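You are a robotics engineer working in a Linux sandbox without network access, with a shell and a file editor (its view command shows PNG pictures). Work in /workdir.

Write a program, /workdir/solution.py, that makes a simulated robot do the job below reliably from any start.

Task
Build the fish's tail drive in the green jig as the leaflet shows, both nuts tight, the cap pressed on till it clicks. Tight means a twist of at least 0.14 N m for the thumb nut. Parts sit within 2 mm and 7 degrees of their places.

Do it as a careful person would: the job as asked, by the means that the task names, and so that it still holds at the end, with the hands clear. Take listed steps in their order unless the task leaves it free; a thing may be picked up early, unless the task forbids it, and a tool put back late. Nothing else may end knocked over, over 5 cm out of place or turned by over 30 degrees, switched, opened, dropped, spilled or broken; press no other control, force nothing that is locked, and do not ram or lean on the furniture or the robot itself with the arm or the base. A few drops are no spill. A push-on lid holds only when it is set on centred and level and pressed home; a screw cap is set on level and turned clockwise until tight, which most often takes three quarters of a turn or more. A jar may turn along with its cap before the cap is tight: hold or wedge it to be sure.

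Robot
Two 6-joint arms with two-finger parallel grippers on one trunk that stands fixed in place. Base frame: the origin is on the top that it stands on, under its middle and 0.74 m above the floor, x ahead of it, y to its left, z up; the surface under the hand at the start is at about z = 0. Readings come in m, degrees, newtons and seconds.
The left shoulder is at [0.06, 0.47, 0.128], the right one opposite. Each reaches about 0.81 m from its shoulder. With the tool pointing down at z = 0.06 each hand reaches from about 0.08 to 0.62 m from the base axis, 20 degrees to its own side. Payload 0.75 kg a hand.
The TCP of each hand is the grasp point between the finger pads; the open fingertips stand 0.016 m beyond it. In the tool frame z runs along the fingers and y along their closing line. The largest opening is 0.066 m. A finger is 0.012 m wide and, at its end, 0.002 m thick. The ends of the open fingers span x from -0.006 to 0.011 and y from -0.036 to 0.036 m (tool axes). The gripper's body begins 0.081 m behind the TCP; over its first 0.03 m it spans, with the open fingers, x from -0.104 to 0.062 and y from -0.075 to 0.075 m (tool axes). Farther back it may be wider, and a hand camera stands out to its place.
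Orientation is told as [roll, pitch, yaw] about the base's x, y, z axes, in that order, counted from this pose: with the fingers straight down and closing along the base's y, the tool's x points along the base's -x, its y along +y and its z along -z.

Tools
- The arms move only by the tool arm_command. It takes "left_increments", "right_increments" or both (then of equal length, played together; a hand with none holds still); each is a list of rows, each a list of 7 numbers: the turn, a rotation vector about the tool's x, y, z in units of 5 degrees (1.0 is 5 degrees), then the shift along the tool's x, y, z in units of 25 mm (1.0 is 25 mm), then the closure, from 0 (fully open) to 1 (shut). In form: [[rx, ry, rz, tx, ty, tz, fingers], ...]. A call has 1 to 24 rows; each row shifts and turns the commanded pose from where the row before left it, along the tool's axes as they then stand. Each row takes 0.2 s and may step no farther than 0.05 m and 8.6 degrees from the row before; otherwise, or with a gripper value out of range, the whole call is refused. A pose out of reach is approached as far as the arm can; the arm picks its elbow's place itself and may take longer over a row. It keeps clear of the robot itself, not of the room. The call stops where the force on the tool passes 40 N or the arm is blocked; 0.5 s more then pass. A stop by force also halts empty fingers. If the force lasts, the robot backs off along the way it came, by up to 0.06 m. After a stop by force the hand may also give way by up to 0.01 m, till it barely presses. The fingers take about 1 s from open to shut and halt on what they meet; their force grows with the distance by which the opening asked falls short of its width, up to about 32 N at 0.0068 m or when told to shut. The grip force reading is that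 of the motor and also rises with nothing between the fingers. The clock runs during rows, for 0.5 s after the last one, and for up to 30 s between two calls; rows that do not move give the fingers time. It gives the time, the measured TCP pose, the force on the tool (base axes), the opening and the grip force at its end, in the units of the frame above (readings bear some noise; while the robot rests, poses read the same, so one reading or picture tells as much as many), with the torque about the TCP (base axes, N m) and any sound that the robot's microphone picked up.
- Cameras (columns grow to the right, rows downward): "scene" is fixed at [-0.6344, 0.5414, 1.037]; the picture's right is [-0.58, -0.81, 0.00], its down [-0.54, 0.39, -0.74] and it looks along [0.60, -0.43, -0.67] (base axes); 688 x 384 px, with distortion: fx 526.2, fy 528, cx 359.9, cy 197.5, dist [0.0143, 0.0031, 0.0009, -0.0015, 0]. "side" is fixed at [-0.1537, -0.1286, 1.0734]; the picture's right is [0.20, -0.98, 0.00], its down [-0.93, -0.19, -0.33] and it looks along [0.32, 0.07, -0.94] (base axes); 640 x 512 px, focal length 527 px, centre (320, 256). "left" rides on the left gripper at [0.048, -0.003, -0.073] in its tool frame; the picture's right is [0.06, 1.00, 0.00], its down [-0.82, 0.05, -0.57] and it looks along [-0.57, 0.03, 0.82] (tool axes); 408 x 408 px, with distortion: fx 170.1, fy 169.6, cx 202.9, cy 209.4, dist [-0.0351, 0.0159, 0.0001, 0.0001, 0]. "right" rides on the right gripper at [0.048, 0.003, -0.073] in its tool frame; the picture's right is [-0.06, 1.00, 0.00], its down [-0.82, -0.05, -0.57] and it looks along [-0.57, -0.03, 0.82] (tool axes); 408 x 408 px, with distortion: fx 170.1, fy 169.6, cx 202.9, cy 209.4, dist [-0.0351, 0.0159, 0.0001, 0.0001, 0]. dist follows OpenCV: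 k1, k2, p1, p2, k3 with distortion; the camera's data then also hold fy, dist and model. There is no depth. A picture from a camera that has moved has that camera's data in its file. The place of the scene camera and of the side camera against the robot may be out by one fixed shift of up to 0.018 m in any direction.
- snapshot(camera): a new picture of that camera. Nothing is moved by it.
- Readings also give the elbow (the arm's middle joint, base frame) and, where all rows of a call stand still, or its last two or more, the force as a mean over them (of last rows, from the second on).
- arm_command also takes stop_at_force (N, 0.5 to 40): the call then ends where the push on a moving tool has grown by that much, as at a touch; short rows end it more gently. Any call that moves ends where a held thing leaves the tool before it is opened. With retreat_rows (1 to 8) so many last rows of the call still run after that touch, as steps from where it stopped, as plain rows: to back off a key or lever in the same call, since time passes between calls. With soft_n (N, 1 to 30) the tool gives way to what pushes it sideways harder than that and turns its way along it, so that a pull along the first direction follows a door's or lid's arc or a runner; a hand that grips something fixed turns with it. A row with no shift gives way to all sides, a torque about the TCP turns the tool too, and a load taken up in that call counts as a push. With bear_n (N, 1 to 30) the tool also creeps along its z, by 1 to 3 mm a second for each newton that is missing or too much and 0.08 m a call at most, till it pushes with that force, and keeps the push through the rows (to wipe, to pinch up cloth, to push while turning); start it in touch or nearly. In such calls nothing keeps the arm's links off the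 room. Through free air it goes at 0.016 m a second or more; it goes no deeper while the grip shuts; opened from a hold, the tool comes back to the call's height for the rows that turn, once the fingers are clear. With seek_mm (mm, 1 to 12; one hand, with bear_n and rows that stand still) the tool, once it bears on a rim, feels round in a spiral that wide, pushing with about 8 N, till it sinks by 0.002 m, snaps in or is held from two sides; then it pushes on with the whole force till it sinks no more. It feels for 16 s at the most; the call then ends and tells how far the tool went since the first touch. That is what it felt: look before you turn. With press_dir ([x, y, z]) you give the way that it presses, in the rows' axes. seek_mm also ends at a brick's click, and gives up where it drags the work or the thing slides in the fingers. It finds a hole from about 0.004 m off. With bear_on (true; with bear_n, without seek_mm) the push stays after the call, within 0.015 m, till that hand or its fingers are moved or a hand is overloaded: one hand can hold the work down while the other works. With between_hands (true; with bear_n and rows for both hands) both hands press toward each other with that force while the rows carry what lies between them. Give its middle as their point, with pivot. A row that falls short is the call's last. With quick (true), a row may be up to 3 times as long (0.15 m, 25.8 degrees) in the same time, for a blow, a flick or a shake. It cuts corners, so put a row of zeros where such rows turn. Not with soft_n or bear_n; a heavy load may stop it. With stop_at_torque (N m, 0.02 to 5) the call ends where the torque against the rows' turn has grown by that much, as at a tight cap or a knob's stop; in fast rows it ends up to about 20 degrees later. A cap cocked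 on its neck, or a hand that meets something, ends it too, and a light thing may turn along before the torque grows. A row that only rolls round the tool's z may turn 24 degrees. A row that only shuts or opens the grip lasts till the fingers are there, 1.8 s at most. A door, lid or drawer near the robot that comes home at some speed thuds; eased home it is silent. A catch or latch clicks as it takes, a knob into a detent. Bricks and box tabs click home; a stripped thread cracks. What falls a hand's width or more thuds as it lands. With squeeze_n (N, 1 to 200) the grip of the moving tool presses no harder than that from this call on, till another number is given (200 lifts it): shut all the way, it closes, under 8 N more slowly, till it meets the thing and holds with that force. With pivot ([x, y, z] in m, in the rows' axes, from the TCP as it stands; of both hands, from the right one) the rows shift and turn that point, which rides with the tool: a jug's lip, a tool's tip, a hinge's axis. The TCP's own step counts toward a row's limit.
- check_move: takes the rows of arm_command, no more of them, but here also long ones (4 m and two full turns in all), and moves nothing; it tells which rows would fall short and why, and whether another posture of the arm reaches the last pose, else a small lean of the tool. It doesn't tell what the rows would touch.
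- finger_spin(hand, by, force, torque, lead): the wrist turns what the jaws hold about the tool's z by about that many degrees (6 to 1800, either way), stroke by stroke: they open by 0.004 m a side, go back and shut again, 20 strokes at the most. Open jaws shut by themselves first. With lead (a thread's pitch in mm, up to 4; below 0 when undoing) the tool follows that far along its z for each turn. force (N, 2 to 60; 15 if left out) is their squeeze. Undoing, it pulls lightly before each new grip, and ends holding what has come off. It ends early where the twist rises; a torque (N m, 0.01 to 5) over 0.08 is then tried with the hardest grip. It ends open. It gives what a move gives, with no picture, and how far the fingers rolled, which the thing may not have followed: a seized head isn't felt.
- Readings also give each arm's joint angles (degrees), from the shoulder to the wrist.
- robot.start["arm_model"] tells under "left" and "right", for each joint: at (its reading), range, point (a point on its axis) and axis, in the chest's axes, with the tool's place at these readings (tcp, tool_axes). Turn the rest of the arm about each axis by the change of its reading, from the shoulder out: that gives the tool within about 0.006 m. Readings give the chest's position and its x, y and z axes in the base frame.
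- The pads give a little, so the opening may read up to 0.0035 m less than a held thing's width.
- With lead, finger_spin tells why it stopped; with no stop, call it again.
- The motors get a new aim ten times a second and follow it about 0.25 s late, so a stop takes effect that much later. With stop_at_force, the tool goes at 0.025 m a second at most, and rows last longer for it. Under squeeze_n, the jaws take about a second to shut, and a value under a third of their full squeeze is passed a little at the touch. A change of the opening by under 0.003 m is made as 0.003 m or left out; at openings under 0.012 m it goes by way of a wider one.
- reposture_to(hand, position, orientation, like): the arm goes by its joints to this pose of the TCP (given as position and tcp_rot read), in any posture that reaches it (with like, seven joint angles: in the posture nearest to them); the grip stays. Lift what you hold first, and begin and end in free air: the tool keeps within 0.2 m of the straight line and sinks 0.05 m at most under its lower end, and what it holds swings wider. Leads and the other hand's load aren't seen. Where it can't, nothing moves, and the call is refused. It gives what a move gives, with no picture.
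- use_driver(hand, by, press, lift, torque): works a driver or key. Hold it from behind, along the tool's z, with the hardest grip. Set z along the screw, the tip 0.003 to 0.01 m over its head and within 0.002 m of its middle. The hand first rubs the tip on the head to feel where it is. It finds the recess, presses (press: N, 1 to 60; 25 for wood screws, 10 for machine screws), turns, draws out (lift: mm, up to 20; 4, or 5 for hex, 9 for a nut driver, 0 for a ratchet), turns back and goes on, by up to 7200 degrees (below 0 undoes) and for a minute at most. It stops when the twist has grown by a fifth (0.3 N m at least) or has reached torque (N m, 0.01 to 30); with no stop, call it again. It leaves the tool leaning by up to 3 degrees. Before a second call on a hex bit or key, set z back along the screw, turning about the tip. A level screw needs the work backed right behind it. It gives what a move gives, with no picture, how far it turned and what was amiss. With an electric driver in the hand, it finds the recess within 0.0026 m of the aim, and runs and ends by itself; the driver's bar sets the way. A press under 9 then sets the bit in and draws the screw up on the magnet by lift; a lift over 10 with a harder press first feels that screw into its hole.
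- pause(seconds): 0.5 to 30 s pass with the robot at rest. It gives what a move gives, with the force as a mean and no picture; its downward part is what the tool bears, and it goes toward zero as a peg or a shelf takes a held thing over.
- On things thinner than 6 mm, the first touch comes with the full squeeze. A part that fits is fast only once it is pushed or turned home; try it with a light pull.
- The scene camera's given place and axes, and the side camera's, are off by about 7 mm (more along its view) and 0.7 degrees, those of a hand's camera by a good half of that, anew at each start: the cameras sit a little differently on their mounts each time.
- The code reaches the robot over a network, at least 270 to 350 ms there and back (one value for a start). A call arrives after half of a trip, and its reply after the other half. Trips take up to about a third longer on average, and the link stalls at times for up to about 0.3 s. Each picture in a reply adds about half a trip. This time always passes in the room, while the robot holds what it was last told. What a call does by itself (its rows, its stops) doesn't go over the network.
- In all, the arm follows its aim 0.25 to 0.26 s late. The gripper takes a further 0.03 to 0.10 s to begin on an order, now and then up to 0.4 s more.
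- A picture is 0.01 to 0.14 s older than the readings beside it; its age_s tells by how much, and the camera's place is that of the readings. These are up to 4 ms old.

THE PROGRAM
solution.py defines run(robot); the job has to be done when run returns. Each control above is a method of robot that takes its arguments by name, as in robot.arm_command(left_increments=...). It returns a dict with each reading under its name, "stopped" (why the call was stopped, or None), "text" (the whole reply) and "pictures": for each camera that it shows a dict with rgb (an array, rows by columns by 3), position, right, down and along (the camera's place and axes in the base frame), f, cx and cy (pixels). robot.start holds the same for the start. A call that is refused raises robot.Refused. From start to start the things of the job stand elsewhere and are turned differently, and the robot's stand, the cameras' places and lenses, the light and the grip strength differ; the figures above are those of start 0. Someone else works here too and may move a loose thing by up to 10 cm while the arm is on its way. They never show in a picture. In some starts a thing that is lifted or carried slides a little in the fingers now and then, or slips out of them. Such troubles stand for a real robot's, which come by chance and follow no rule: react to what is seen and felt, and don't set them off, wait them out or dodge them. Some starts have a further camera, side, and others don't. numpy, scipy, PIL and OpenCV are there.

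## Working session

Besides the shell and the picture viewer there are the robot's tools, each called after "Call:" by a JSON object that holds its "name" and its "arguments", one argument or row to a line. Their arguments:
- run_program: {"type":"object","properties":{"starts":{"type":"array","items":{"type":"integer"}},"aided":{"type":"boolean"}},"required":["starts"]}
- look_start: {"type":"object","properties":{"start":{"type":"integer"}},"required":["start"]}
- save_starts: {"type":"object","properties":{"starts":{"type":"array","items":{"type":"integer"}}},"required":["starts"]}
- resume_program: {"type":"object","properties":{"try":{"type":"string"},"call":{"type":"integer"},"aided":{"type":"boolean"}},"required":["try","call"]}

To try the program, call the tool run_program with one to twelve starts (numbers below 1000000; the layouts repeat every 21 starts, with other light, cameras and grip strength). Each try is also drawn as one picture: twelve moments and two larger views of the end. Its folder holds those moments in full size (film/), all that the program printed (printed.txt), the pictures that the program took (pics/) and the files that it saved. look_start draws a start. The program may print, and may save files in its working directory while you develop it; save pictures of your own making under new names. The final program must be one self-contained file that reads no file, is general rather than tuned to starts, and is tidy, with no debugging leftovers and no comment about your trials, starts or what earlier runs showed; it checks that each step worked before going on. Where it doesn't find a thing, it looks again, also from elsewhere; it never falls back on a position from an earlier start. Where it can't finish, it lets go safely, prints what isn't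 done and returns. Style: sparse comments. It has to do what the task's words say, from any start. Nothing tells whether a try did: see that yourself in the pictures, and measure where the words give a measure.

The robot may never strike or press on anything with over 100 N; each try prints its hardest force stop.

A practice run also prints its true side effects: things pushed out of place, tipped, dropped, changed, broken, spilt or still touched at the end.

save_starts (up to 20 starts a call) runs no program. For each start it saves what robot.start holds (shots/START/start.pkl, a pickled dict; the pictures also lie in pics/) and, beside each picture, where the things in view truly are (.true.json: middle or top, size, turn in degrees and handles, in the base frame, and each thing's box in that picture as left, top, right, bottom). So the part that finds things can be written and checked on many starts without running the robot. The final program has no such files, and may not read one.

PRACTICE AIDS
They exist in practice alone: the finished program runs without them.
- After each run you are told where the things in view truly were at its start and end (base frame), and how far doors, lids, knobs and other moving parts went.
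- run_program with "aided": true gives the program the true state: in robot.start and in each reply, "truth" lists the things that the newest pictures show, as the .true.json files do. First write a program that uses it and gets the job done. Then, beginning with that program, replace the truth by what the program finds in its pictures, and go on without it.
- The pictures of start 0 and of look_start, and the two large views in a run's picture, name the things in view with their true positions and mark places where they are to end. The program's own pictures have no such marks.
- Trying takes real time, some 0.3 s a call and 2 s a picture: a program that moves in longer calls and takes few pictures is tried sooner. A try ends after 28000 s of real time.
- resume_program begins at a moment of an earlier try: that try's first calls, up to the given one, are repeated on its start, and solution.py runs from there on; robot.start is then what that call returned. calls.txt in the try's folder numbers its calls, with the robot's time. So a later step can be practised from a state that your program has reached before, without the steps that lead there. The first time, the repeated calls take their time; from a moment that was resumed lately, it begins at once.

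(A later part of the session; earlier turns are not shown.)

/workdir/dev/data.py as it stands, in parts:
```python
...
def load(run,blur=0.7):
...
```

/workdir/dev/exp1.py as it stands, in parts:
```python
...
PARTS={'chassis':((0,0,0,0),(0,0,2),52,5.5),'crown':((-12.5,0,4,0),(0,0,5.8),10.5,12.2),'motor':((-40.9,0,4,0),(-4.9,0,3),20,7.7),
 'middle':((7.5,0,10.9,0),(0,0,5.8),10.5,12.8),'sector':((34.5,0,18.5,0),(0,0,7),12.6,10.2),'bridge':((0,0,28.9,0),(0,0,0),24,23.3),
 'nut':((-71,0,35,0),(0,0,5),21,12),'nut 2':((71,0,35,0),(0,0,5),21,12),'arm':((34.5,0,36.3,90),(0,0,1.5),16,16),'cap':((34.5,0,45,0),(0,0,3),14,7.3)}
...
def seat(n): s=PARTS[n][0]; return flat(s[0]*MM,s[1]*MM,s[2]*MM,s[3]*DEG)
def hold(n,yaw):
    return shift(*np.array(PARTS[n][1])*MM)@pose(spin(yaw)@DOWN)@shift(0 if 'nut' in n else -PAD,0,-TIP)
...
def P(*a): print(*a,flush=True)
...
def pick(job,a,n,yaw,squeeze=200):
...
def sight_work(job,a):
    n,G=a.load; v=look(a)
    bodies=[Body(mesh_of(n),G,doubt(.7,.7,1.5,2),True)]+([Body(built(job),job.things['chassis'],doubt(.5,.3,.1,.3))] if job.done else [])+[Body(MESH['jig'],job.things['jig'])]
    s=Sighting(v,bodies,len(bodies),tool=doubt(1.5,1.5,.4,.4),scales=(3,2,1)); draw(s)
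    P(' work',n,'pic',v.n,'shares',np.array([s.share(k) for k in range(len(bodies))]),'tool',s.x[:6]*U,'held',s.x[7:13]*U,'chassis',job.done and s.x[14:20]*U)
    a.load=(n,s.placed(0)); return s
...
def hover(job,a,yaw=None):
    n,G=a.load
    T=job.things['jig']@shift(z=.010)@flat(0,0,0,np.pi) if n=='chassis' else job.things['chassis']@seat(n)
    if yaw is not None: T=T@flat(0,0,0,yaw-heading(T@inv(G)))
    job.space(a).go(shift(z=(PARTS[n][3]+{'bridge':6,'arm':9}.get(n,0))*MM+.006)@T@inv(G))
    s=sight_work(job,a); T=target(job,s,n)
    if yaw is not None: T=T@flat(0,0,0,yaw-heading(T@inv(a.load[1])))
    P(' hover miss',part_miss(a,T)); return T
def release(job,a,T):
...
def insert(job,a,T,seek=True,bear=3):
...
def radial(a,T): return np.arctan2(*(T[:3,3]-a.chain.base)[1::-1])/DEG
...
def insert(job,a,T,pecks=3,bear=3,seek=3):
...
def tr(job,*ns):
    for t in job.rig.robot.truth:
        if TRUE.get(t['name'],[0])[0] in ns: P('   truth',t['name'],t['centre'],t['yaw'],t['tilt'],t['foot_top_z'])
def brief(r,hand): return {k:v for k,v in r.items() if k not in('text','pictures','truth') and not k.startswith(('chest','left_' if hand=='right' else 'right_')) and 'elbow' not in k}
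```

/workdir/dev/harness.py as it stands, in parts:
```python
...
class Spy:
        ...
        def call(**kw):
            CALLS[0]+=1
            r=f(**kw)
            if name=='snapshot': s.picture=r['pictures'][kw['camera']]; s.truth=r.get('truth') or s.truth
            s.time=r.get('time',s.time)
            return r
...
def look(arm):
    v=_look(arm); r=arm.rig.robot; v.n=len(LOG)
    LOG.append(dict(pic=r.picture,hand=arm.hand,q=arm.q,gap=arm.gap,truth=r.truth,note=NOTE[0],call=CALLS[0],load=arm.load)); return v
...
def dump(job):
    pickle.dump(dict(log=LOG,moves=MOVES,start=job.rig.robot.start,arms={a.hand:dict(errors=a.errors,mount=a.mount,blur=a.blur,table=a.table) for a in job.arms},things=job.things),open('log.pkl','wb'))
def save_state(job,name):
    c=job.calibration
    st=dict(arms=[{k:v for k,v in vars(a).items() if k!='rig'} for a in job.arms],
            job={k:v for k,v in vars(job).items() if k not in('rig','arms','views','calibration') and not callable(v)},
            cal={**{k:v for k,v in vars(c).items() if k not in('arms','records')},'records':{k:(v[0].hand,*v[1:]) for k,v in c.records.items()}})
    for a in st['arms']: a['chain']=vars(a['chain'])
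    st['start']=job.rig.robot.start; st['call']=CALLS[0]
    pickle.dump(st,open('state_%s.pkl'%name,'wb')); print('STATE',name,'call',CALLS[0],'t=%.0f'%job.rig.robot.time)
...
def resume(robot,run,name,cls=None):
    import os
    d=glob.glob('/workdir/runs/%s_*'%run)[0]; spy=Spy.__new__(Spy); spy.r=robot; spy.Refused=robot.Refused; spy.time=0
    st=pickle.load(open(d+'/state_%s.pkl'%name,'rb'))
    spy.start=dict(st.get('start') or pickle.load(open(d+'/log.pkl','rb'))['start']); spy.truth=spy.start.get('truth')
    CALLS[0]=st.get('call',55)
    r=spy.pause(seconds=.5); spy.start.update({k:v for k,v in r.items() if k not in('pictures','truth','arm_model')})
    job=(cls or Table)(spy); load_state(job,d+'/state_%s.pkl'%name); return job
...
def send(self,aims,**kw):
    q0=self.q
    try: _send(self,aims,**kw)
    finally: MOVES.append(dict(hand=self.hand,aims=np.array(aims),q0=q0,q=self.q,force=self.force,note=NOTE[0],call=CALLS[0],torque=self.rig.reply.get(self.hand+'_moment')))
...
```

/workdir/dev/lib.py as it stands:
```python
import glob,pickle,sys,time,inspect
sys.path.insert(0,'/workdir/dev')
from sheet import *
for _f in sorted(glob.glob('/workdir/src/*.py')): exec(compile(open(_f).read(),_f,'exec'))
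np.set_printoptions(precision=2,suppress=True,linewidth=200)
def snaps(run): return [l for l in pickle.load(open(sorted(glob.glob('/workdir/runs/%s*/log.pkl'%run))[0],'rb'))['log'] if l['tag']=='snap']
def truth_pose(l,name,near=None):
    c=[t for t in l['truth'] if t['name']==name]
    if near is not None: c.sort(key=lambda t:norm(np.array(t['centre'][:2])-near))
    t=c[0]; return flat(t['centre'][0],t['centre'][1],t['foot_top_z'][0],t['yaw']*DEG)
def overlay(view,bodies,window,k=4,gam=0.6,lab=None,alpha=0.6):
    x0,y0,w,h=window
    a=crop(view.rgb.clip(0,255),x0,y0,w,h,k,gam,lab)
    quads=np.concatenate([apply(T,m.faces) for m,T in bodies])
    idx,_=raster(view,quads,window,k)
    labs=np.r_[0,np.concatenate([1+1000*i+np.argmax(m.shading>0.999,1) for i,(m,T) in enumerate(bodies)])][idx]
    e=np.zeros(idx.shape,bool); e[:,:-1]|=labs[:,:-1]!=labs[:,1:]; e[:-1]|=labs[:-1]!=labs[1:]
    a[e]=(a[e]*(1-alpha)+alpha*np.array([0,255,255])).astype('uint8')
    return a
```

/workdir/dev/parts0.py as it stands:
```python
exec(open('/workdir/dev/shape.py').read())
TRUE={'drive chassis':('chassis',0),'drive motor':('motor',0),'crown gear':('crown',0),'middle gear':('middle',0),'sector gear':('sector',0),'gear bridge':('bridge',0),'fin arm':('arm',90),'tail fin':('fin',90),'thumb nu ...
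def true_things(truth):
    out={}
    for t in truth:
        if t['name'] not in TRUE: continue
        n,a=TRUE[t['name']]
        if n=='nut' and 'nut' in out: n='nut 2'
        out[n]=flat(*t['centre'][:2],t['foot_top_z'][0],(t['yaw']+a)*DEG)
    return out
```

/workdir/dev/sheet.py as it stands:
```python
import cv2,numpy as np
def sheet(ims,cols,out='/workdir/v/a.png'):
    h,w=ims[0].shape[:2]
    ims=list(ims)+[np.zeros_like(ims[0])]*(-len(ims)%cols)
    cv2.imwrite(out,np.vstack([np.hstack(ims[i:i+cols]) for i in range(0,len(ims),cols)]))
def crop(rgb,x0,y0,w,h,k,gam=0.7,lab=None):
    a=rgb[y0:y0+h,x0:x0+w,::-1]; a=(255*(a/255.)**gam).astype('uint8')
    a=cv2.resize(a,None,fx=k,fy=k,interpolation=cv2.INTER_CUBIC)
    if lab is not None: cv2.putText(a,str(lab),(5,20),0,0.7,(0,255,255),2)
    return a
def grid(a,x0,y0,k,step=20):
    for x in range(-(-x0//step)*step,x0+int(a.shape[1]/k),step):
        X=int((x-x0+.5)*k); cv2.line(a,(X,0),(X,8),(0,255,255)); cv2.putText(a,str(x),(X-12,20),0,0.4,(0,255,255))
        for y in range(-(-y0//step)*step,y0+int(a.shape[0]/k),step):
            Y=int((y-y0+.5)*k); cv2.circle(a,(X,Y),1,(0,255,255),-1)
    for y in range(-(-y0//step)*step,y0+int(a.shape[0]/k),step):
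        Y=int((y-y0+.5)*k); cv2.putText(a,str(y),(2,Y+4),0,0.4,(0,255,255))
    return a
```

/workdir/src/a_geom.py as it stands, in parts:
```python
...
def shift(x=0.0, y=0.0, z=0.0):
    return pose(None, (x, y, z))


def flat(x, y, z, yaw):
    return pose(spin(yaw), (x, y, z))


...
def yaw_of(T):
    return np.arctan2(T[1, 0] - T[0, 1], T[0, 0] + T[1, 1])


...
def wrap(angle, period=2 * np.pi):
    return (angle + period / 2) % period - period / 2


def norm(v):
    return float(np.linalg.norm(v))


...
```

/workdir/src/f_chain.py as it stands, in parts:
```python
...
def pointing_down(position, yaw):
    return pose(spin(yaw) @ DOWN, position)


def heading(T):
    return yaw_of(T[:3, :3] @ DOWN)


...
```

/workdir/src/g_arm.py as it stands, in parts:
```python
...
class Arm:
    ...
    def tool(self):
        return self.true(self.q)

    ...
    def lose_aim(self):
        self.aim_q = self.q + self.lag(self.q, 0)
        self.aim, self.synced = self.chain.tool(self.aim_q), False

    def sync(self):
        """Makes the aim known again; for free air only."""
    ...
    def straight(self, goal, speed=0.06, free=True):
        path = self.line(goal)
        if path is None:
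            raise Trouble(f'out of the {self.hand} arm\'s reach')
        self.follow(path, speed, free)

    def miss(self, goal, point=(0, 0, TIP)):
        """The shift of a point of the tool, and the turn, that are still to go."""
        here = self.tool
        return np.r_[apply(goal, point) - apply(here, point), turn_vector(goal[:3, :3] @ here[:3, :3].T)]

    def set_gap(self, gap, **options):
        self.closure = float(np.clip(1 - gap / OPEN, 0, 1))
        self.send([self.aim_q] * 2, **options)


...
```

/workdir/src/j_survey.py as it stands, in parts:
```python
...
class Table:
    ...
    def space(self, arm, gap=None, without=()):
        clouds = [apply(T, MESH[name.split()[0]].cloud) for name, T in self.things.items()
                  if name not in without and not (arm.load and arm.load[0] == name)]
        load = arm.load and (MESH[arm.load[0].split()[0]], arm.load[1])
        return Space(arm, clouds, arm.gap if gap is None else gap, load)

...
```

View /workdir/v/a.jpg

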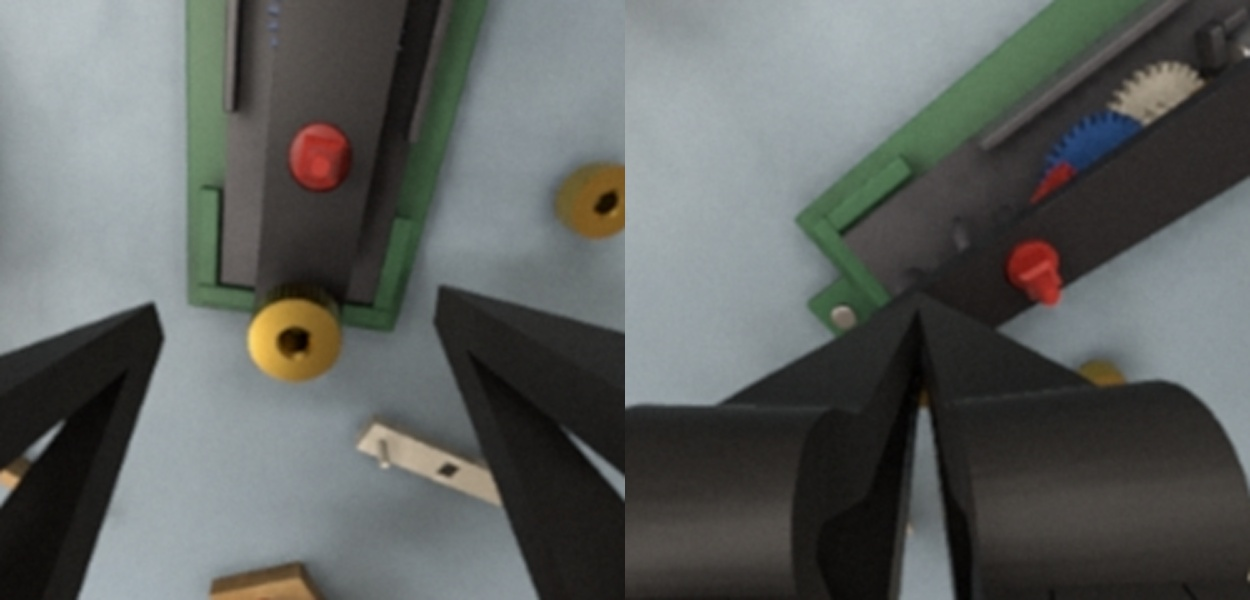

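```bash
cd /workdir; cat > solution.py <<'EOF'
exec(open('/workdir/dev/harness.py').read()); exec(open('/workdir/dev/exp1.py').read())
def roll(a,angle,step,**kw):
    k=int(np.ceil(abs(angle)/step)); aims=[a.aim_q+np.array([0,0,0,0,0,angle*DEG*(i+1)/k]) for i in range(k)]
    rows=[[0,0,angle/k/5,0,0,0,a.closure]]*k
    r=a.rig.call('arm_command',**{a.hand+'_increments':rows},**kw)
    if r['stopped']: a.lose_aim()
    else: a.aim_q=aims[-1]; a.aim=a.chain.tool(a.aim_q)
    return r
def run(robot):
    job=resume(robot,'035','on'); L,R=job.arms; a=R; n='nut 2'; CALLS[0]=255
    try:
        a.load=None; a.closure=0; a.lose_aim(); look(a); tr(job,'nut','bridge','chassis')
        T=job.things['chassis']@seat(n); z=5.3
        a.straight(shift(z=.02)@a.tool); a.sync(); a.set_gap(.031)
        g=shift(z=z*MM)@T@hold(n,0); g=pointing_down(g[:3,3],(radial(a,T)+150)*DEG)
        job.space(a).go(shift(z=.02)@g); a.straight(g); P('miss',a.miss(g)*U,a.q[5]/DEG)
        for k in range(8):
            a.set_gap(0,squeeze_n=10); a.send([a.aim_q]*2); r=job.rig.reply
            P('closed',a.gap,r['right_gripper_force'],a.miss(g)[:3]*1e3,r['right_moment'])
            for j in range(3):
                r=roll(a,100,20,stop_at_torque=.12); P('  ',r['stopped'],'q6 %.1f'%(a.q[5]/DEG),a.miss(g)[:3]*1e3,r['right_moment'],a.force,r['time'])
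                look(a); tr(job,'nut','chassis')
                if r['stopped']: break
            if r['stopped']: P(brief(r,'right')); break
            a.set_gap(.031); roll(a,-300,23); P('back',a.miss(g)*U)
            z=[t['foot_top_z'][0] for t in job.rig.robot.truth if t['name']=='thumb nut' and t['foot_top_z'][0]>.02][0]*1e3-44.7
            g=pointing_down((shift(z=z*MM)@T@hold(n,0))[:3,3],heading(g)); a.straight(g); P('miss',a.miss(g)*U)
        job.things[n]=T; job.done.append(n); save_state(job,'nut2')
    finally: dump(job)
EOF
```

```text
(no output)
```

Call:
{"name": "resume_program", "arguments": {
  "try": "035_start46",
  "call": 254,
  "aided": true
}}

```text
start 46: the program ran to its end; ended at 802 s after 83 calls; force stops 0; side effects: td nut1 is still touched; picture: runs/039_start46/film.png
truly, at the start (base frame, m): drive chassis middle [0.125, 0.258, 0.024], turned -125.0 degrees; drive motor middle [0.349, 0.408, 0.008], turned 70.0 degrees; crown gear middle [0.225, 0.255, 0.008], turned 63.0 degrees; middle gear middle [0.216, 0.433, 0.008], turned 66.0 degrees; sector gear middle [0.338, 0.046, 0.017], turned -20.0 degrees; gear bridge middle [0.03, -0.198, 0.015], turned -123.0 degrees; fin arm middle [0.247, -0.109, 0.011], turned 71.0 degrees; tail fin middle [0.19, -0.265, 0.095], turned 29.0 degrees; thumb nut middle [0.254, 0.013, 0.008], turned -12.0 degrees; thumb nut middle [0.33, -0.194, 0.008], turned -132.0 degrees; shaft cap middle [0.068, -0.343, 0.007], turned 45.0 degrees; leaflet middle [0.494, 0.081, 0.133], turned -95.0 degrees; fin stand middle [0.19, -0.265, 0.012], turned -61.0 degrees; bridge rest middle [0.029, -0.2, 0.006], turned -123.0 degrees
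truly, at the end (base frame, m): drive chassis middle [0.17, 0.049, 0.038], turned -90.0 degrees; drive motor middle [0.168, 0.09, 0.027], turned -90.0 degrees; crown gear middle [0.168, 0.062, 0.027], turned 33.0 degrees; middle gear middle [0.17, 0.042, 0.034], turned -24.0 degrees; sector gear middle [0.173, 0.017, 0.05], turned -92.0 degrees; gear bridge middle [0.173, 0.049, 0.046], turned -90.0 degrees; fin arm middle [0.247, -0.109, 0.011], turned 71.0 degrees; tail fin middle [0.19, -0.265, 0.095], turned 29.0 degrees; thumb nut middle [0.254, 0.013, 0.008], turned -12.0 degrees; thumb nut middle [0.175, -0.022, 0.057], turned -115.0 degrees; shaft cap middle [0.068, -0.343, 0.007], turned 45.0 degrees; bridge rest middle [0.029, -0.2, 0.006], turned -123.0 degrees; fin stand middle [0.19, -0.265, 0.012], turned -61.0 degrees; leaflet middle [0.494, 0.081, 0.133], turned -95.0 degrees
9, -0.09, -0.02]
   None q6 -49.2 [ 0.06 -0.58 -1.14] [0.09, 0.05, 0.02] [-0.1 -0.6  0.1] 776.2
   truth drive chassis [0.165, 0.05, 0.034] -90.0 0 [0.01, 0.057]
   truth thumb nut [0.254, 0.013, 0.008] -12.0 0 [0.0, 0.016]
   truth thumb nut [0.165, -0.02, 0.054] 125.0 0 [0.046, 0.062]
   None q6 50.7 [ 0.06 -0.82 -1.11] [0.16, 0.01, -0.02] [-1.1 -1.9 -0.6] 778.6
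   truth drive chassis [0.166, 0.05, 0.034] -90.0 1 [0.01, 0.058]
   truth thumb nut [0.254, 0.013, 0.008] -12.0 0 [0.0, 0.016]
   truth thumb nut [0.166, -0.021, 0.054] 25.0 1 [0.046, 0.062]
   None q6 150.7 [ 0.07 -0.44 -1.11] [-0.07, 0.11, -0.01] [-0.8 -1.4 -0.3] 781.0
   truth drive chassis [0.165, 0.049, 0.035] -90.0 1 [0.01, 0.06]
   truth thumb nut [0.254, 0.013, 0.008] -12.0 0 [0.0, 0.016]
   truth thumb nut [0.165, -0.022, 0.054] -74.0 1 [0.045, 0.062]
back [-0.12 -0.51 -1.03 -0.18  0.08 -0.03]
miss [ 0.55 -0.49  0.01 -0.17 -0.07 -0.24]
closed 0.0202 8.4 [ 0.19 -0.18 -0.12] [-0.18, 0.15, -0.02]
   None q6 -50.0 [-4.32  4.47 -0.12] [-0.2, 0.2, 0.15] [ 1.8 -4.6  3.2] 795.2
   truth drive chassis [0.165, 0.051, 0.034] -90.0 0 [0.01, 0.057]
   truth thumb nut [0.254, 0.013, 0.008] -12.0 0 [0.0, 0.016]
   truth thumb nut [0.165, -0.02, 0.053] -97.0 0 [0.045, 0.061]
   None q6 50.4 [6.61 2.23 1.6 ] [-0.05, 0.15, 0.06] [-2.2 -4.6  0.2] 798.9
   truth drive chassis [0.166, 0.051, 0.034] -90.0 2 [0.01, 0.058]
   truth thumb nut [0.254, 0.013, 0.008] -12.0 0 [0.0, 0.016]
   truth thumb nut [0.167, -0.02, 0.054] -115.0 2 [0.045, 0.062]
   stopped in row 3 (right hand): the held thing left the tool; the commanded pose is now the measured one q6 97.9 [ 5.95 -2.98 -1.17] [-0.12, 0.09, 0.0] [-2.2  0.7 -0.3] 801.1
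   truth drive chassis [0.17, 0.049, 0.038] -90.0 13 [0.01, 0.067]
   truth thumb nut [0.254, 0.013, 0.008] -12.0 0 [0.0, 0.016]
   truth thumb nut [0.175, -0.022, 0.057] -115.0 13 [0.047, 0.068]
{'stopped': 'stopped in row 3 (right hand): the held thing left the tool; the commanded pose is now the measured one', 'time': 801.1, 'right_position': [0.1595, -0.0248, 0.0676], 'right_tcp_rot': [-1.1, 3.7, -23.8], 'right_ft_force': [-2.2, 0.7, -0.3], 'right_moment': [-0.12, 0.09, 0.0], 'right_finger_gap': 0.0, 'right_gripper_force': 0.7, 'right_joint angles': [75.7, 24.5, 0.0, 87.0, 4.1, 69.1, 98.0], "right joints allow a turn about the tool's z of": [70.0, -270.0], 'stopped in row 3 (right hand)': 'the held thing left the tool; the commanded pose is now the measured one'}
STATE nut2 call 337 t=801
```

```bash
cd /workdir; grep -v "0.254, 0.013" runs/039_start46/printed.txt | cut -c1-260
```

```text
   truth drive chassis [0.166, 0.051, 0.034] -90.0 0 [0.01, 0.057]
   truth gear bridge [0.166, 0.05, 0.042] -90.0 0 [0.039, 0.045]
   truth thumb nut [0.166, -0.02, 0.058] -99.0 0 [0.05, 0.066]
miss [-0.08 -0.03 -1.23  0.04  0.02 -0.08] -148.75587316026983
closed 0.0199 8.3 [ 0.   -0.49 -1.36] [0.22, -0.09, -0.02]
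   None q6 -49.0 [ 0.53 -0.85 -1.23] [-0.19, 0.05, 0.03] [0.7 3.1 0.6] 684.9
   truth drive chassis [0.165, 0.05, 0.034] -90.0 0 [0.01, 0.057]
   truth thumb nut [0.165, -0.021, 0.058] 162.0 0 [0.05, 0.066]
   None q6 50.9 [-0.01 -1.03 -1.15] [0.19, -0.13, 0.03] [-0.6 -1.5  0. ] 687.8
   truth drive chassis [0.165, 0.05, 0.034] -90.0 0 [0.01, 0.057]
   truth thumb nut [0.165, -0.021, 0.058] 72.0 0 [0.05, 0.066]
   None q6 150.4 [-0.08 -0.52 -1.02] [0.1, -0.03, 0.0] [-0.5 -0.4  0.4] 690.3
   truth drive chassis [0.165, 0.05, 0.034] -90.0 1 [0.01, 0.058]
   truth thumb nut [0.165, -0.021, 0.057] -28.0 1 [0.049, 0.066]
back [-0.17 -0.7  -1.04 -0.2   0.09  0.21]
miss [ 0.68  1.09  0.82  0.04 -0.13 -0.21]
closed 0.0204 8.3 [0.44 0.66 0.39] [0.01, 0.1, -0.03]
   None q6 -49.0 [ 0.96 -0.36 -0.13] [-0.25, 0.22, 0.01] [-0.2  1.6 -0.2] 702.9
   truth drive chassis [0.166, 0.049, 0.036] -90.0 1 [0.011, 0.062]
   truth thumb nut [0.166, -0.023, 0.058] -128.0 1 [0.049, 0.066]
   None q6 50.6 [ 0.33 -0.86 -0.34] [-0.12, 0.03, 0.03] [0.2 2.3 0.4] 706.2
   truth drive chassis [0.164, 0.049, 0.035] -90.0 1 [0.011, 0.06]
   truth thumb nut [0.164, -0.022, 0.058] 133.0 1 [0.05, 0.066]
   None q6 150.9 [-0.48 -0.16 -0.24] [0.08, 0.05, 0.01] [ 0.2 -0.9 -0.1] 708.6
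   truth drive chassis [0.165, 0.05, 0.034] -90.0 1 [0.01, 0.059]
   truth thumb nut [0.165, -0.02, 0.058] 32.0 1 [0.05, 0.066]
back [-0.07 -0.07 -0.74 -0.05  0.09  0.1 ]
miss [-0.06 -0.57 -1.03 -0.11  0.02 -0.08]
closed 0.0202 8.8 [-0.27 -0.7  -1.24] [0.22, -0.08, -0.02]
   None q6 -49.1 [ 0.04 -0.98 -1.14] [0.29, -0.03, -0.01] [-0.7 -4.7  0. ] 722.0
   truth drive chassis [0.166, 0.05, 0.034] -90.0 0 [0.01, 0.058]
   truth thumb nut [0.166, -0.021, 0.056] -66.0 0 [0.048, 0.064]
   None q6 50.4 [-0.08 -1.31 -1.22] [0.02, -0.09, 0.03] [-0.6 -3.3  0.3] 724.4
   truth drive chassis [0.165, 0.05, 0.034] -90.0 1 [0.01, 0.058]
   truth thumb nut [0.165, -0.021, 0.056] -165.0 1 [0.048, 0.065]
   None q6 150.5 [-0.16 -0.95 -1.22] [-0.12, 0.04, 0.05] [ 0.6  2.9 -0.3] 726.8
   truth drive chassis [0.165, 0.05, 0.034] -90.0 1 [0.01, 0.058]
   truth thumb nut [0.165, -0.021, 0.056] 97.0 1 [0.048, 0.064]
back [-0.47 -0.8  -1.25 -0.21  0.09  0.51]
miss [-0.44  0.04  1.17 -0.02  0.08 -0.33]
closed 0.0192 8.3 [-0.47 -0.36  0.15] [0.29, -0.07, 0.04]
   None q6 -49.6 [ 0.17 -1.14  0.08] [0.18, -0.03, 0.01] [-0.3  1.2  0.1] 739.6
   truth drive chassis [0.165, 0.05, 0.034] -90.0 1 [0.01, 0.059]
   truth thumb nut [0.165, -0.021, 0.056] -4.0 1 [0.048, 0.065]
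   None q6 50.5 [ 0.03 -1.19  0.07] [0.12, 0.0, 0.01] [-0.2  0.3  0.7] 742.5
   truth drive chassis [0.166, 0.05, 0.034] -90.0 1 [0.01, 0.059]
   truth thumb nut [0.165, -0.021, 0.056] -105.0 1 [0.048, 0.065]
   None q6 150.4 [-0.03 -0.89  0.41] [-0.31, 0.1, 0.05] [1.5 3.3 0.1] 744.9
   truth drive chassis [0.165, 0.05, 0.035] -90.0 1 [0.01, 0.059]
   truth thumb nut [0.165, -0.021, 0.056] 154.0 1 [0.048, 0.064]
back [-0.25 -0.37  0.07 -0.05  0.08  0.09]
miss [-0.25 -0.47 -0.03 -0.04  0.08 -0.01]
closed 0.0204 9.0 [-0.48 -0.36 -0.25] [0.33, -0.13, -0.03]
   None q6 -49.2 [-0.27 -0.76 -0.25] [0.26, 0.0, -0.03] [-0.1 -1.2 -0.4] 757.6
   truth drive chassis [0.166, 0.051, 0.034] -90.0 1 [0.01, 0.058]
   truth thumb nut [0.166, -0.02, 0.055] 55.0 1 [0.047, 0.063]
   None q6 50.4 [-0.08 -1.09 -0.33] [-0.12, -0.05, 0.05] [0.6 2.3 0.4] 760.1
   truth drive chassis [0.166, 0.05, 0.034] -90.0 2 [0.01, 0.059]
   truth thumb nut [0.166, -0.021, 0.055] -45.0 2 [0.046, 0.063]
   None q6 150.6 [-0.14 -0.69 -0.2 ] [0.15, -0.05, 0.03] [-0.8 -2.3  0.3] 762.7
   truth drive chassis [0.165, 0.049, 0.034] -90.0 1 [0.01, 0.058]
   truth thumb nut [0.165, -0.022, 0.055] -145.0 1 [0.046, 0.063]
back [-0.45 -0.57 -0.43 -0.06  0.08  0.29]
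miss [ 0.19  0.26 -0.99 -0.02 -0.06 -0.32]
closed 0.0199 9.6 [-0.02 -0.17 -1.11] [0.29, -0.09, -0.02]
   None q6 -49.2 [ 0.06 -0.58 -1.14] [0.09, 0.05, 0.02] [-0.1 -0.6  0.1] 776.2
   truth drive chassis [0.165, 0.05, 0.034] -90.0 0 [0.01, 0.057]
   truth thumb nut [0.165, -0.02, 0.054] 125.0 0 [0.046, 0.062]
   None q6 50.7 [ 0.06 -0.82 -1.11] [0.16, 0.01, -0.02] [-1.1 -1.9 -0.6] 778.6
   truth drive chassis [0.166, 0.05, 0.034] -90.0 1 [0.01, 0.058]
   truth thumb nut [0.166, -0.021, 0.054] 25.0 1 [0.046, 0.062]
   None q6 150.7 [ 0.07 -0.44 -1.11] [-0.07, 0.11, -0.01] [-0.8 -1.4 -0.3] 781.0
   truth drive chassis [0.165, 0.049, 0.035] -90.0 1 [0.01, 0.06]
   truth thumb nut [0.165, -0.022, 0.054] -74.0 1 [0.045, 0.062]
back [-0.12 -0.51 -1.03 -0.18  0.08 -0.03]
miss [ 0.55 -0.49  0.01 -0.17 -0.07 -0.24]
closed 0.0202 8.4 [ 0.19 -0.18 -0.12] [-0.18, 0.15, -0.02]
   None q6 -50.0 [-4.32  4.47 -0.12] [-0.2, 0.2, 0.15] [ 1.8 -4.6  3.2] 795.2
   truth drive chassis [0.165, 0.051, 0.034] -90.0 0 [0.01, 0.057]
   truth thumb nut [0.165, -0.02, 0.053] -97.0 0 [0.045, 0.061]
   None q6 50.4 [6.61 2.23 1.6 ] [-0.05, 0.15, 0.06] [-2.2 -4.6  0.2] 798.9
   truth drive chassis [0.166, 0.051, 0.034] -90.0 2 [0.01, 0.058]
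   truth thumb nut [0.167, -0.02, 0.054] -115.0 2 [0.045, 0.062]
   stopped in row 3 (right hand): the held thing left the tool; the commanded pose is now the measured one q6 97.9 [ 5.95 -2.98 -1.17] [-0.12, 0.09, 0.0] [-2.2  0.7 -0.3] 801.1
   truth drive chassis [0.17, 0.049, 0.038] -90.0 13 [0.01, 0.067]
   truth thumb nut [0.175, -0.022, 0.057] -115.0 13 [0.047, 0.068]
{'stopped': 'stopped in row 3 (right hand): the held thing left the tool; the commanded pose is now the measured one', 'time': 801.1, 'right_position': [0.1595, -0.0248, 0.0676], 'right_tcp_rot': [-1.1, 3.7, -23.8], 'right_ft_force': [-2.2, 0.7, -0.3], 'right_
STATE nut2 call 337 t=801
```

```bash
cd /workdir; sed -n 326,338p runs/039_start46/calls.txt; python - <<'EOF'
s=open('solution.py').read()
i=s.index('def roll'); j=s.index('def run')
open('dev/exp1.py','a').write(s[i:j])
EOF
cat > solution.py <<'EOF'
exec(open('/workdir/dev/harness.py').read()); exec(open('/workdir/dev/exp1.py').read())
def ny(job): return [(t['yaw'],t['foot_top_z'][0],t['tilt']) for t in job.rig.robot.truth if t['name']=='thumb nut' and t['foot_top_z'][0]>.02]
def run(robot):
    job=resume(robot,'039','nut2'); L,R=job.arms; a=R; n='nut 2'; CALLS[0]=330
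    try:
        a.load=None; a.closure=1-.031/OPEN; a.lose_aim(); look(a); tr(job,'nut','bridge','chassis')
        T=job.things['chassis']@seat(n); z=.3
        a.straight(shift(z=.02)@a.tool); a.sync()
        g=shift(z=z*MM)@T@hold(n,0); g=pointing_down(g[:3,3],(radial(a,T)+150)*DEG)
        job.space(a).go(shift(z=.02)@g); a.straight(g); P('miss',a.miss(g)*U,a.q[5]/DEG)
        a.set_gap(0,squeeze_n=200); a.send([a.aim_q]*2)
        for k in range(30):
            r=roll(a,4,2); look(a); P('aim %.1f q6 %.1f'%(a.aim_q[5]/DEG,a.q[5]/DEG),a.miss(g)[:3]*1e3,r['right_moment'],a.force,ny(job),r['stopped'],[(k,r[k]) for k in r if 'sound' in k or 'hear' in k or 'micro' in k])
            if r['stopped'] or norm(a.miss(g)[:2])>.004: break
        P(brief(r,'right'))
    finally: dump(job)
EOF
```

```text
326 781.4 s snapshot
327 783.0 s arm_command
328 786.9 s arm_command
329 788.6 s arm_command
330 790.7 s arm_command
331 792.0 s arm_command
332 795.2 s arm_command
333 795.6 s snapshot
334 798.9 s arm_command
335 799.3 s snapshot
336 801.1 s arm_command
337 801.5 s snapshot
```

Call:
{"name": "resume_program", "arguments": {
  "try": "039_start46",
  "call": 329,
  "aided": true
}}

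```text
start 46: the program ran to its end; ended at 844 s after 54 calls; force stops 0; side effects: td nut1 is still touched; picture: runs/040_start46/film.png
truly, at the start (base frame, m): drive chassis middle [0.125, 0.258, 0.024], turned -125.0 degrees; drive motor middle [0.349, 0.408, 0.008], turned 70.0 degrees; crown gear middle [0.225, 0.255, 0.008], turned 63.0 degrees; middle gear middle [0.216, 0.433, 0.008], turned 66.0 degrees; sector gear middle [0.338, 0.046, 0.017], turned -20.0 degrees; gear bridge middle [0.03, -0.198, 0.015], turned -123.0 degrees; fin arm middle [0.247, -0.109, 0.011], turned 71.0 degrees; tail fin middle [0.19, -0.265, 0.095], turned 29.0 degrees; thumb nut middle [0.254, 0.013, 0.008], turned -12.0 degrees; thumb nut middle [0.33, -0.194, 0.008], turned -132.0 degrees; shaft cap middle [0.068, -0.343, 0.007], turned 45.0 degrees; leaflet middle [0.494, 0.081, 0.133], turned -95.0 degrees; fin stand middle [0.19, -0.265, 0.012], turned -61.0 degrees; bridge rest middle [0.029, -0.2, 0.006], turned -123.0 degrees
truly, at the end (base frame, m): drive chassis middle [0.166, 0.051, 0.034], turned -90.0 degrees; drive motor middle [0.166, 0.091, 0.022], turned -90.0 degrees; crown gear middle [0.165, 0.063, 0.022], turned 32.0 degrees; middle gear middle [0.165, 0.043, 0.03], turned -24.0 degrees; sector gear middle [0.166, 0.018, 0.046], turned -92.0 degrees; gear bridge middle [0.166, 0.05, 0.042], turned -90.0 degrees; fin arm middle [0.247, -0.109, 0.011], turned 71.0 degrees; tail fin middle [0.19, -0.265, 0.095], turned 29.0 degrees; thumb nut middle [0.254, 0.013, 0.008], turned -12.0 degrees; thumb nut middle [0.166, -0.02, 0.053], turned -114.0 degrees; shaft cap middle [0.068, -0.343, 0.007], turned 45.0 degrees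; bridge rest middle [0.029, -0.2, 0.006], turned -123.0 degrees; fin stand middle [0.19, -0.265, 0.012], turned -61.0 degrees; leaflet middle [0.494, 0.081, 0.133], turned -95.0 degrees
.0, 0.045, 0)] None []
aim -132.7 q6 -133.0 [-0.27 -0.56 -1.14] [-0.36, 0.16, 0.03] [ 0.9  5.  -0.3] [(-90.0, 0.045, 0)] None []
aim -128.7 q6 -129.5 [-0.26 -0.56 -1.04] [0.23, -0.1, 0.12] [-2.1 -4.5 -0.3] [(-93.0, 0.045, 0)] None []
aim -124.7 q6 -125.8 [ 0.06 -0.46 -1.14] [0.22, -0.1, 0.14] [-1.4 -3.   0.4] [(-97.0, 0.045, 0)] None []
aim -120.7 q6 -122.0 [ 0.57 -0.45 -1.44] [0.18, -0.04, 0.13] [-0.8 -3.2  0. ] [(-100.0, 0.045, 0)] None []
aim -116.7 q6 -118.3 [ 0.6  -0.45 -1.43] [0.17, -0.03, 0.2] [-0.8 -1.8 -0.3] [(-104.0, 0.045, 0)] None []
aim -112.7 q6 -114.7 [ 0.61 -0.47 -1.54] [0.2, -0.01, 0.23] [-1.  -3.3 -0.3] [(-108.0, 0.045, 0)] None []
aim -108.7 q6 -110.8 [ 0.63 -0.55 -1.52] [0.11, 0.01, 0.32] [ 0.3 -2.6  0.1] [(-112.0, 0.045, 0)] None []
aim -104.7 q6 -106.6 [ 0.52 -0.57 -1.55] [0.02, 0.04, 0.26] [-0.7 -1.4 -0.1] [(-112.0, 0.045, 0)] None []
aim -100.7 q6 -102.0 [ 0.54 -0.61 -1.65] [0.21, -0.02, 0.2] [-1.  -2.8 -0.1] [(-112.0, 0.045, 0)] None []
aim -96.7 q6 -97.8 [ 0.36 -0.6  -1.64] [-0.04, 0.03, 0.18] [ 1.4  3.3 -0.2] [(-113.0, 0.045, 0)] None []
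aim -92.7 q6 -93.6 [ 0.39 -0.63 -1.23] [0.09, -0.02, 0.12] [ 0.9  2.2 -0.1] [(-113.0, 0.045, 0)] None []
aim -88.7 q6 -89.1 [-0.21 -0.37 -1.04] [0.21, -0.03, 0.0] [-0.6  0.5  0.2] [(-112.0, 0.045, 0)] None []
aim -84.7 q6 -85.1 [-0.71 -0.16 -1.04] [0.27, -0.05, -0.01] [ 0.  -2.   1.4] [(-113.0, 0.045, 0)] None []
aim -80.7 q6 -81.9 [-0.99  0.04 -1.13] [0.24, -0.08, 0.17] [ 1.2 -0.6  0.3] [(-113.0, 0.045, 0)] None []
aim -76.7 q6 -78.5 [-0.88  0.03 -1.13] [0.07, 0.02, 0.22] [ 0.1  0.3 -0.2] [(-113.0, 0.045, 0)] None []
aim -72.7 q6 -74.7 [-1.1   0.11 -1.15] [0.28, -0.02, 0.3] [ 0.7 -0.3  0.3] [(-113.0, 0.045, 0)] None []
aim -68.7 q6 -71.0 [-1.42  0.4  -1.16] [0.26, -0.02, 0.3] [0.8 0.  0.6] [(-114.0, 0.045, 0)] None []
aim -64.7 q6 -66.9 [-2.01  0.93 -1.03] [-0.11, 0.06, 0.3] [2.4 1.5 2.3] [(-114.0, 0.045, 0)] None []
aim -60.7 q6 -61.7 [-2.75  1.54 -0.95] [-0.02, -0.01, 0.13] [ 0.7 -2.   0.6] [(-115.0, 0.045, 0)] None []
aim -56.7 q6 -57.3 [-3.96  2.58 -1.23] [0.15, -0.03, 0.05] [ 2.2 -1.2  3.7] [(-114.0, 0.045, 0)] None []
{'stopped': None, 'time': 843.5, 'right_position': [0.1696, -0.0299, 0.0676], 'right_tcp_rot': [2.9, -2.1, 130.5], 'right_ft_force': [2.2, -1.2, 3.7], 'right_moment': [0.15, -0.03, 0.05], 'right_finger_gap': 0.0175, 'right_gripper_force': 33.0, 'right_joint angles': [74.6, 24.5, 0.0, 86.9, 3.5, 69.9, -57.3], "right joints allow a turn about the tool's z of": [230.0, -110.0]}
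```

```bash
cd /workdir; head -14 runs/040_start46/printed.txt | cut -c1-200; python -c "
import sys; sys.path.insert(0,'dev')
from sheet import *
import glob
f=sorted(glob.glob('runs/040_start46/pics/*right.png'))
sheet([cv2.resize(cv2.imread(x)[160:240,160:250],None,fx=4,fy=4,interpolation=cv2.INTER_CUBIC) for x in f[3::3]],4,'v/a.jpg')"
```

```text
   truth drive chassis [0.165, 0.049, 0.034] -90.0 0 [0.01, 0.057]
   truth gear bridge [0.166, 0.049, 0.042] -90.0 0 [0.039, 0.045]
   truth thumb nut [0.254, 0.013, 0.008] -12.0 0 [0.0, 0.016]
   truth thumb nut [0.165, -0.022, 0.053] -74.0 0 [0.045, 0.061]
miss [-0.23 -0.3  -1.11  0.17  0.01 -0.02] -148.69283914040335
aim -144.7 q6 -145.2 [-0.43 -0.34 -1.04] [0.2, -0.12, 0.03] [0.  0.3 0. ] [(-77.0, 0.045, 0)] None []
aim -140.7 q6 -141.1 [-0.51 -0.23 -1.03] [-0.08, 0.05, 0.01] [ 0.4 -0.4 -0.1] [(-82.0, 0.045, 0)] None []
aim -136.7 q6 -137.2 [-0.4  -0.34 -1.04] [0.2, -0.1, 0.04] [-0.5 -1.4 -0.4] [(-85.0, 0.045, 0)] None []
aim -132.7 q6 -133.0 [-0.27 -0.56 -1.14] [-0.36, 0.16, 0.03] [ 0.9  5.  -0.3] [(-90.0, 0.045, 0)] None []
aim -128.7 q6 -129.5 [-0.26 -0.56 -1.04] [0.23, -0.1, 0.12] [-2.1 -4.5 -0.3] [(-93.0, 0.045, 0)] None []
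aim -124.7 q6 -125.8 [ 0.06 -0.46 -1.14] [0.22, -0.1, 0.14] [-1.4 -3.   0.4] [(-97.0, 0.045, 0)] None []
aim -120.7 q6 -122.0 [ 0.57 -0.45 -1.44] [0.18, -0.04, 0.13] [-0.8 -3.2  0. ] [(-100.0, 0.045, 0)] None []
aim -116.7 q6 -118.3 [ 0.6  -0.45 -1.43] [0.17, -0.03, 0.2] [-0.8 -1.8 -0.3] [(-104.0, 0.045, 0)] None []
aim -112.7 q6 -114.7 [ 0.61 -0.47 -1.54] [0.2, -0.01, 0.23] [-1.  -3.3 -0.3] [(-108.0, 0.045, 0)] None []
```

View /workdir/v/a.jpg

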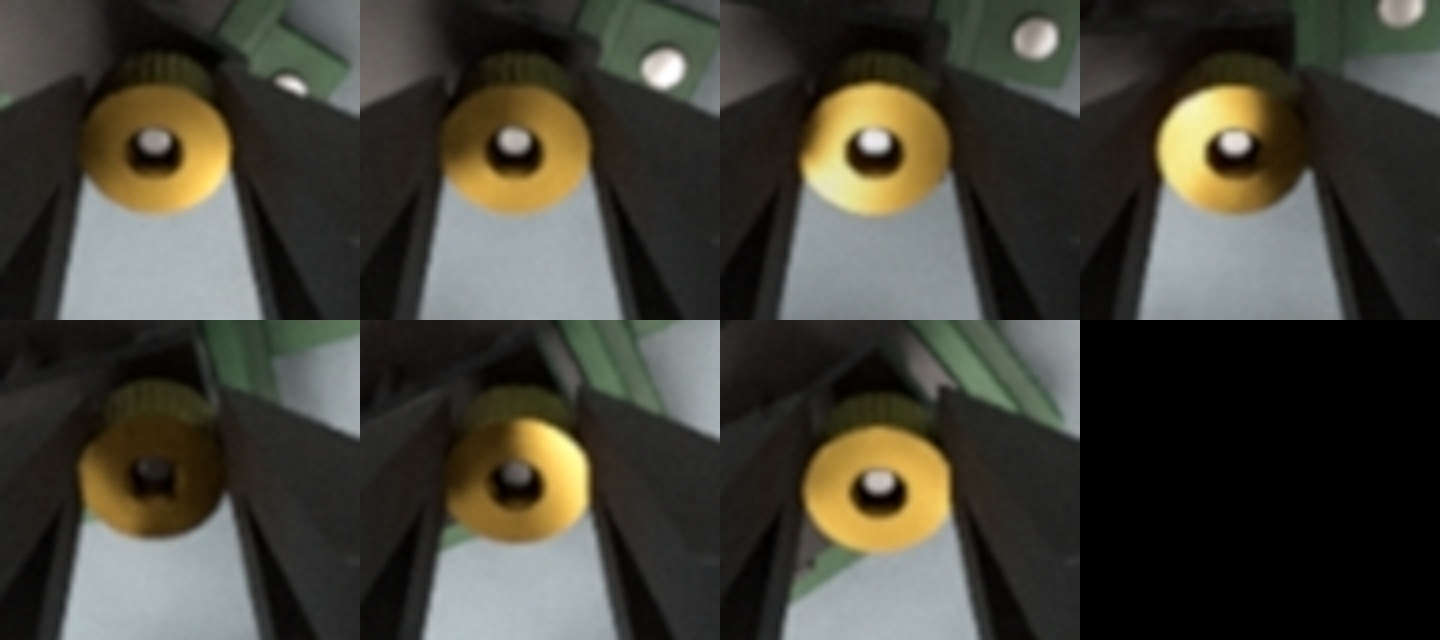

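```bash
cd /workdir; tail -1 runs/040_start46/calls.txt; cat > solution.py <<'EOF'
exec(open('/workdir/dev/harness.py').read()); exec(open('/workdir/dev/exp1.py').read())
def run(robot):
    job=resume(robot,'039','nut2'); L,R=job.arms; a=R; CALLS[0]=356
    try:
        a.load=None; a.lose_aim(); a.set_gap(.035); a.straight(shift(z=.03)@a.tool); a.sync()
        look(a); tr(job,'nut','bridge','chassis','sector')
        n='arm'; pick(job,a,n,0 if np.cos(yaw_of(job.things[n])-radial(a,job.things[n])*DEG)>0 else np.pi)
        C=job.things['chassis']; flip=min((0,np.pi),key=lambda f:abs(wrap(heading(C@seat(n)@flat(0,0,0,f)@inv(a.load[1])))))
        PARTS[n]=((34.5,0,37,90+flip/DEG),*PARTS[n][1:])
        T=hover(job,a); tr(job,'arm','sector'); save_state(job,'armhover')
        ok=insert(job,a,T,pecks=1); P(ok); sight_work(job,a); tr(job,'arm','sector','chassis')
        release(job,a,T); save_state(job,'arm')
    finally: dump(job)
EOF
```

```text
383 843.8 s snapshot
```

Call:
{"name": "resume_program", "arguments": {
  "try": "040_start46",
  "call": 355,
  "aided": true
}}

```text
start 46: the program ran to its end; ended at 876 s after 29 calls; force stops 0; side effects: none; picture: runs/041_start46/film.png
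truly, at the start (base frame, m): drive chassis middle [0.125, 0.258, 0.024], turned -125.0 degrees; drive motor middle [0.349, 0.408, 0.008], turned 70.0 degrees; crown gear middle [0.225, 0.255, 0.008], turned 63.0 degrees; middle gear middle [0.216, 0.433, 0.008], turned 66.0 degrees; sector gear middle [0.338, 0.046, 0.017], turned -20.0 degrees; gear bridge middle [0.03, -0.198, 0.015], turned -123.0 degrees; fin arm middle [0.247, -0.109, 0.011], turned 71.0 degrees; tail fin middle [0.19, -0.265, 0.095], turned 29.0 degrees; thumb nut middle [0.254, 0.013, 0.008], turned -12.0 degrees; thumb nut middle [0.33, -0.194, 0.008], turned -132.0 degrees; shaft cap middle [0.068, -0.343, 0.007], turned 45.0 degrees; leaflet middle [0.494, 0.081, 0.133], turned -95.0 degrees; fin stand middle [0.19, -0.265, 0.012], turned -61.0 degrees; bridge rest middle [0.029, -0.2, 0.006], turned -123.0 degrees
truly, at the end (base frame, m): drive chassis middle [0.165, 0.05, 0.034], turned -90.0 degrees; drive motor middle [0.166, 0.091, 0.022], turned -90.0 degrees; crown gear middle [0.165, 0.063, 0.022], turned 32.0 degrees; middle gear middle [0.165, 0.043, 0.03], turned -25.0 degrees; sector gear middle [0.165, 0.018, 0.046], turned -91.0 degrees; gear bridge middle [0.166, 0.05, 0.042], turned -90.0 degrees; fin arm middle [0.165, 0.016, 0.058], turned 89.0 degrees; tail fin middle [0.19, -0.265, 0.095], turned 29.0 degrees; thumb nut middle [0.254, 0.013, 0.008], turned -12.0 degrees; thumb nut middle [0.165, -0.021, 0.053], turned -108.0 degrees; shaft cap middle [0.068, -0.343, 0.007], turned 45.0 degrees; bridge rest middle [0.029, -0.2, 0.006], turned -123.0 degrees; fin stand middle [0.19, -0.265, 0.012], turned -61.0 degrees; leaflet middle [0.494, 0.081, 0.133], turned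 -95.0 degrees
   truth drive chassis [0.165, 0.05, 0.034] -90.0 0 [0.01, 0.057]
   truth sector gear [0.165, 0.017, 0.046] -92.0 0 [0.029, 0.063]
   truth gear bridge [0.166, 0.049, 0.042] -91.0 0 [0.039, 0.045]
   truth thumb nut [0.254, 0.013, 0.008] -12.0 0 [0.0, 0.016]
   truth thumb nut [0.165, -0.021, 0.053] -108.0 0 [0.045, 0.061]
 loose arm pic 1 share 0.92 moved [-0.41 -0.37 -0.49  0.05  0.13  0.04]
 at grasp, miss [ 0.84  0.04 -0.4   0.02 -0.12  0.13]
 loose arm pic 2 share 0.88 moved [ 0.57  0.28 -0.49  0.26  0.11  0.11]
 miss [ 0.22 -0.03 -0.89  0.02 -0.12  0.23]
 closed gap 14.9 force 32.6 tool moved [-0.95 -0.08 -0.25 -0.12  0.26  0.  ]
 held arm pic 3 share 0.77 change [-0.79  0.15 -0.26  0.78  0.58 -0.09] sd [0.35 0.08 0.71 0.4  0.21 0.06] gap 14.9 0.3292903561457791 in tool [ 3.28 -0.15 18.69] tilt 1.2
 work arm pic 4 shares [0.79 0.51 0.77] tool [ 0.4  -0.34 -1.59 -0.05 -0.18 -0.04] held [-0.05  0.03 -0.07 -0.32 -0.32 -0.16] chassis [-0.19  0.04  0.01 -0.14  0.02 -0.58]
 hover miss [ 1.79  0.36 24.34 -0.33  0.    0.57]
   truth sector gear [0.165, 0.017, 0.046] -92.0 0 [0.029, 0.063]
   truth fin arm [0.164, 0.015, 0.082] 90.0 1 [0.071, 0.094]
STATE armhover call 375 t=856
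  above [-0.35 -0.9   9.81] [ 0.04 -0.04  0.11]
  above [0.   0.37 9.2 ] [ 0.04 -0.14  0.2 ]
  entry [0.38 0.2  2.7 ] [ 0.4 -1.6 -1.8]
  down  [0.57 0.28 0.21] [2.  7.  2.3]
True
 work arm pic 5 shares [0.79 0.45 0.73] tool [ 0.58 -0.32 -1.33 -0.06 -0.22 -0.05] held [-0.06 -0.06 -0.04 -0.3  -0.05 -0.03] chassis [-0.43  0.11  0.04 -0.17  0.1  -0.55]
   truth drive chassis [0.165, 0.05, 0.034] -90.0 0 [0.01, 0.057]
   truth sector gear [0.165, 0.018, 0.046] -91.0 1 [0.029, 0.063]
   truth fin arm [0.166, 0.016, 0.058] 89.0 1 [0.046, 0.07]
 placed arm pic 6 share 0.93 off [-0.31 -0.14 -0.44  0.22 -0.15 -0.09]
   truth [0.165, 0.016, 0.058] 89.0 0 [0.047, 0.069]
STATE arm call 384 t=875
```

```bash
cd /workdir; head -12 runs/041_start46/printed.txt | cut -c1-260; python -c "
import sys; sys.path.insert(0,'dev')
from sheet import *
import glob
f=sorted(glob.glob('runs/041_start46/ov_*.jpg')); print(f)
sheet([cv2.imread(x)[200:650,180:630] for x in f[-3:]],3,'v/a.jpg')"
```

```text
   truth drive chassis [0.165, 0.05, 0.034] -90.0 0 [0.01, 0.057]
   truth sector gear [0.165, 0.017, 0.046] -92.0 0 [0.029, 0.063]
   truth gear bridge [0.166, 0.049, 0.042] -91.0 0 [0.039, 0.045]
   truth thumb nut [0.254, 0.013, 0.008] -12.0 0 [0.0, 0.016]
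   truth thumb nut [0.165, -0.021, 0.053] -108.0 0 [0.045, 0.061]
 loose arm pic 1 share 0.92 moved [-0.41 -0.37 -0.49  0.05  0.13  0.04]
 at grasp, miss [ 0.84  0.04 -0.4   0.02 -0.12  0.13]
 loose arm pic 2 share 0.88 moved [ 0.57  0.28 -0.49  0.26  0.11  0.11]
 miss [ 0.22 -0.03 -0.89  0.02 -0.12  0.23]
 closed gap 14.9 force 32.6 tool moved [-0.95 -0.08 -0.25 -0.12  0.26  0.  ]
 held arm pic 3 share 0.77 change [-0.79  0.15 -0.26  0.78  0.58 -0.09] sd [0.35 0.08 0.71 0.4  0.21 0.06] gap 14.9 0.3292903561457791 in tool [ 3.28 -0.15 18.69] tilt 1.2
 work arm pic 4 shares [0.79 0.51 0.77] tool [ 0.4  -0.34 -1.59 -0.05 -0.18 -0.04] held [-0.05  0.03 -0.07 -0.32 -0.32 -0.16] chassis [-0.19  0.04  0.01 -0.14  0.02 -0.58]
['runs/041_start46/ov_001.jpg', 'runs/041_start46/ov_002.jpg', 'runs/041_start46/ov_003.jpg', 'runs/041_start46/ov_004.jpg', 'runs/041_start46/ov_005.jpg', 'runs/041_start46/ov_006.jpg']
```

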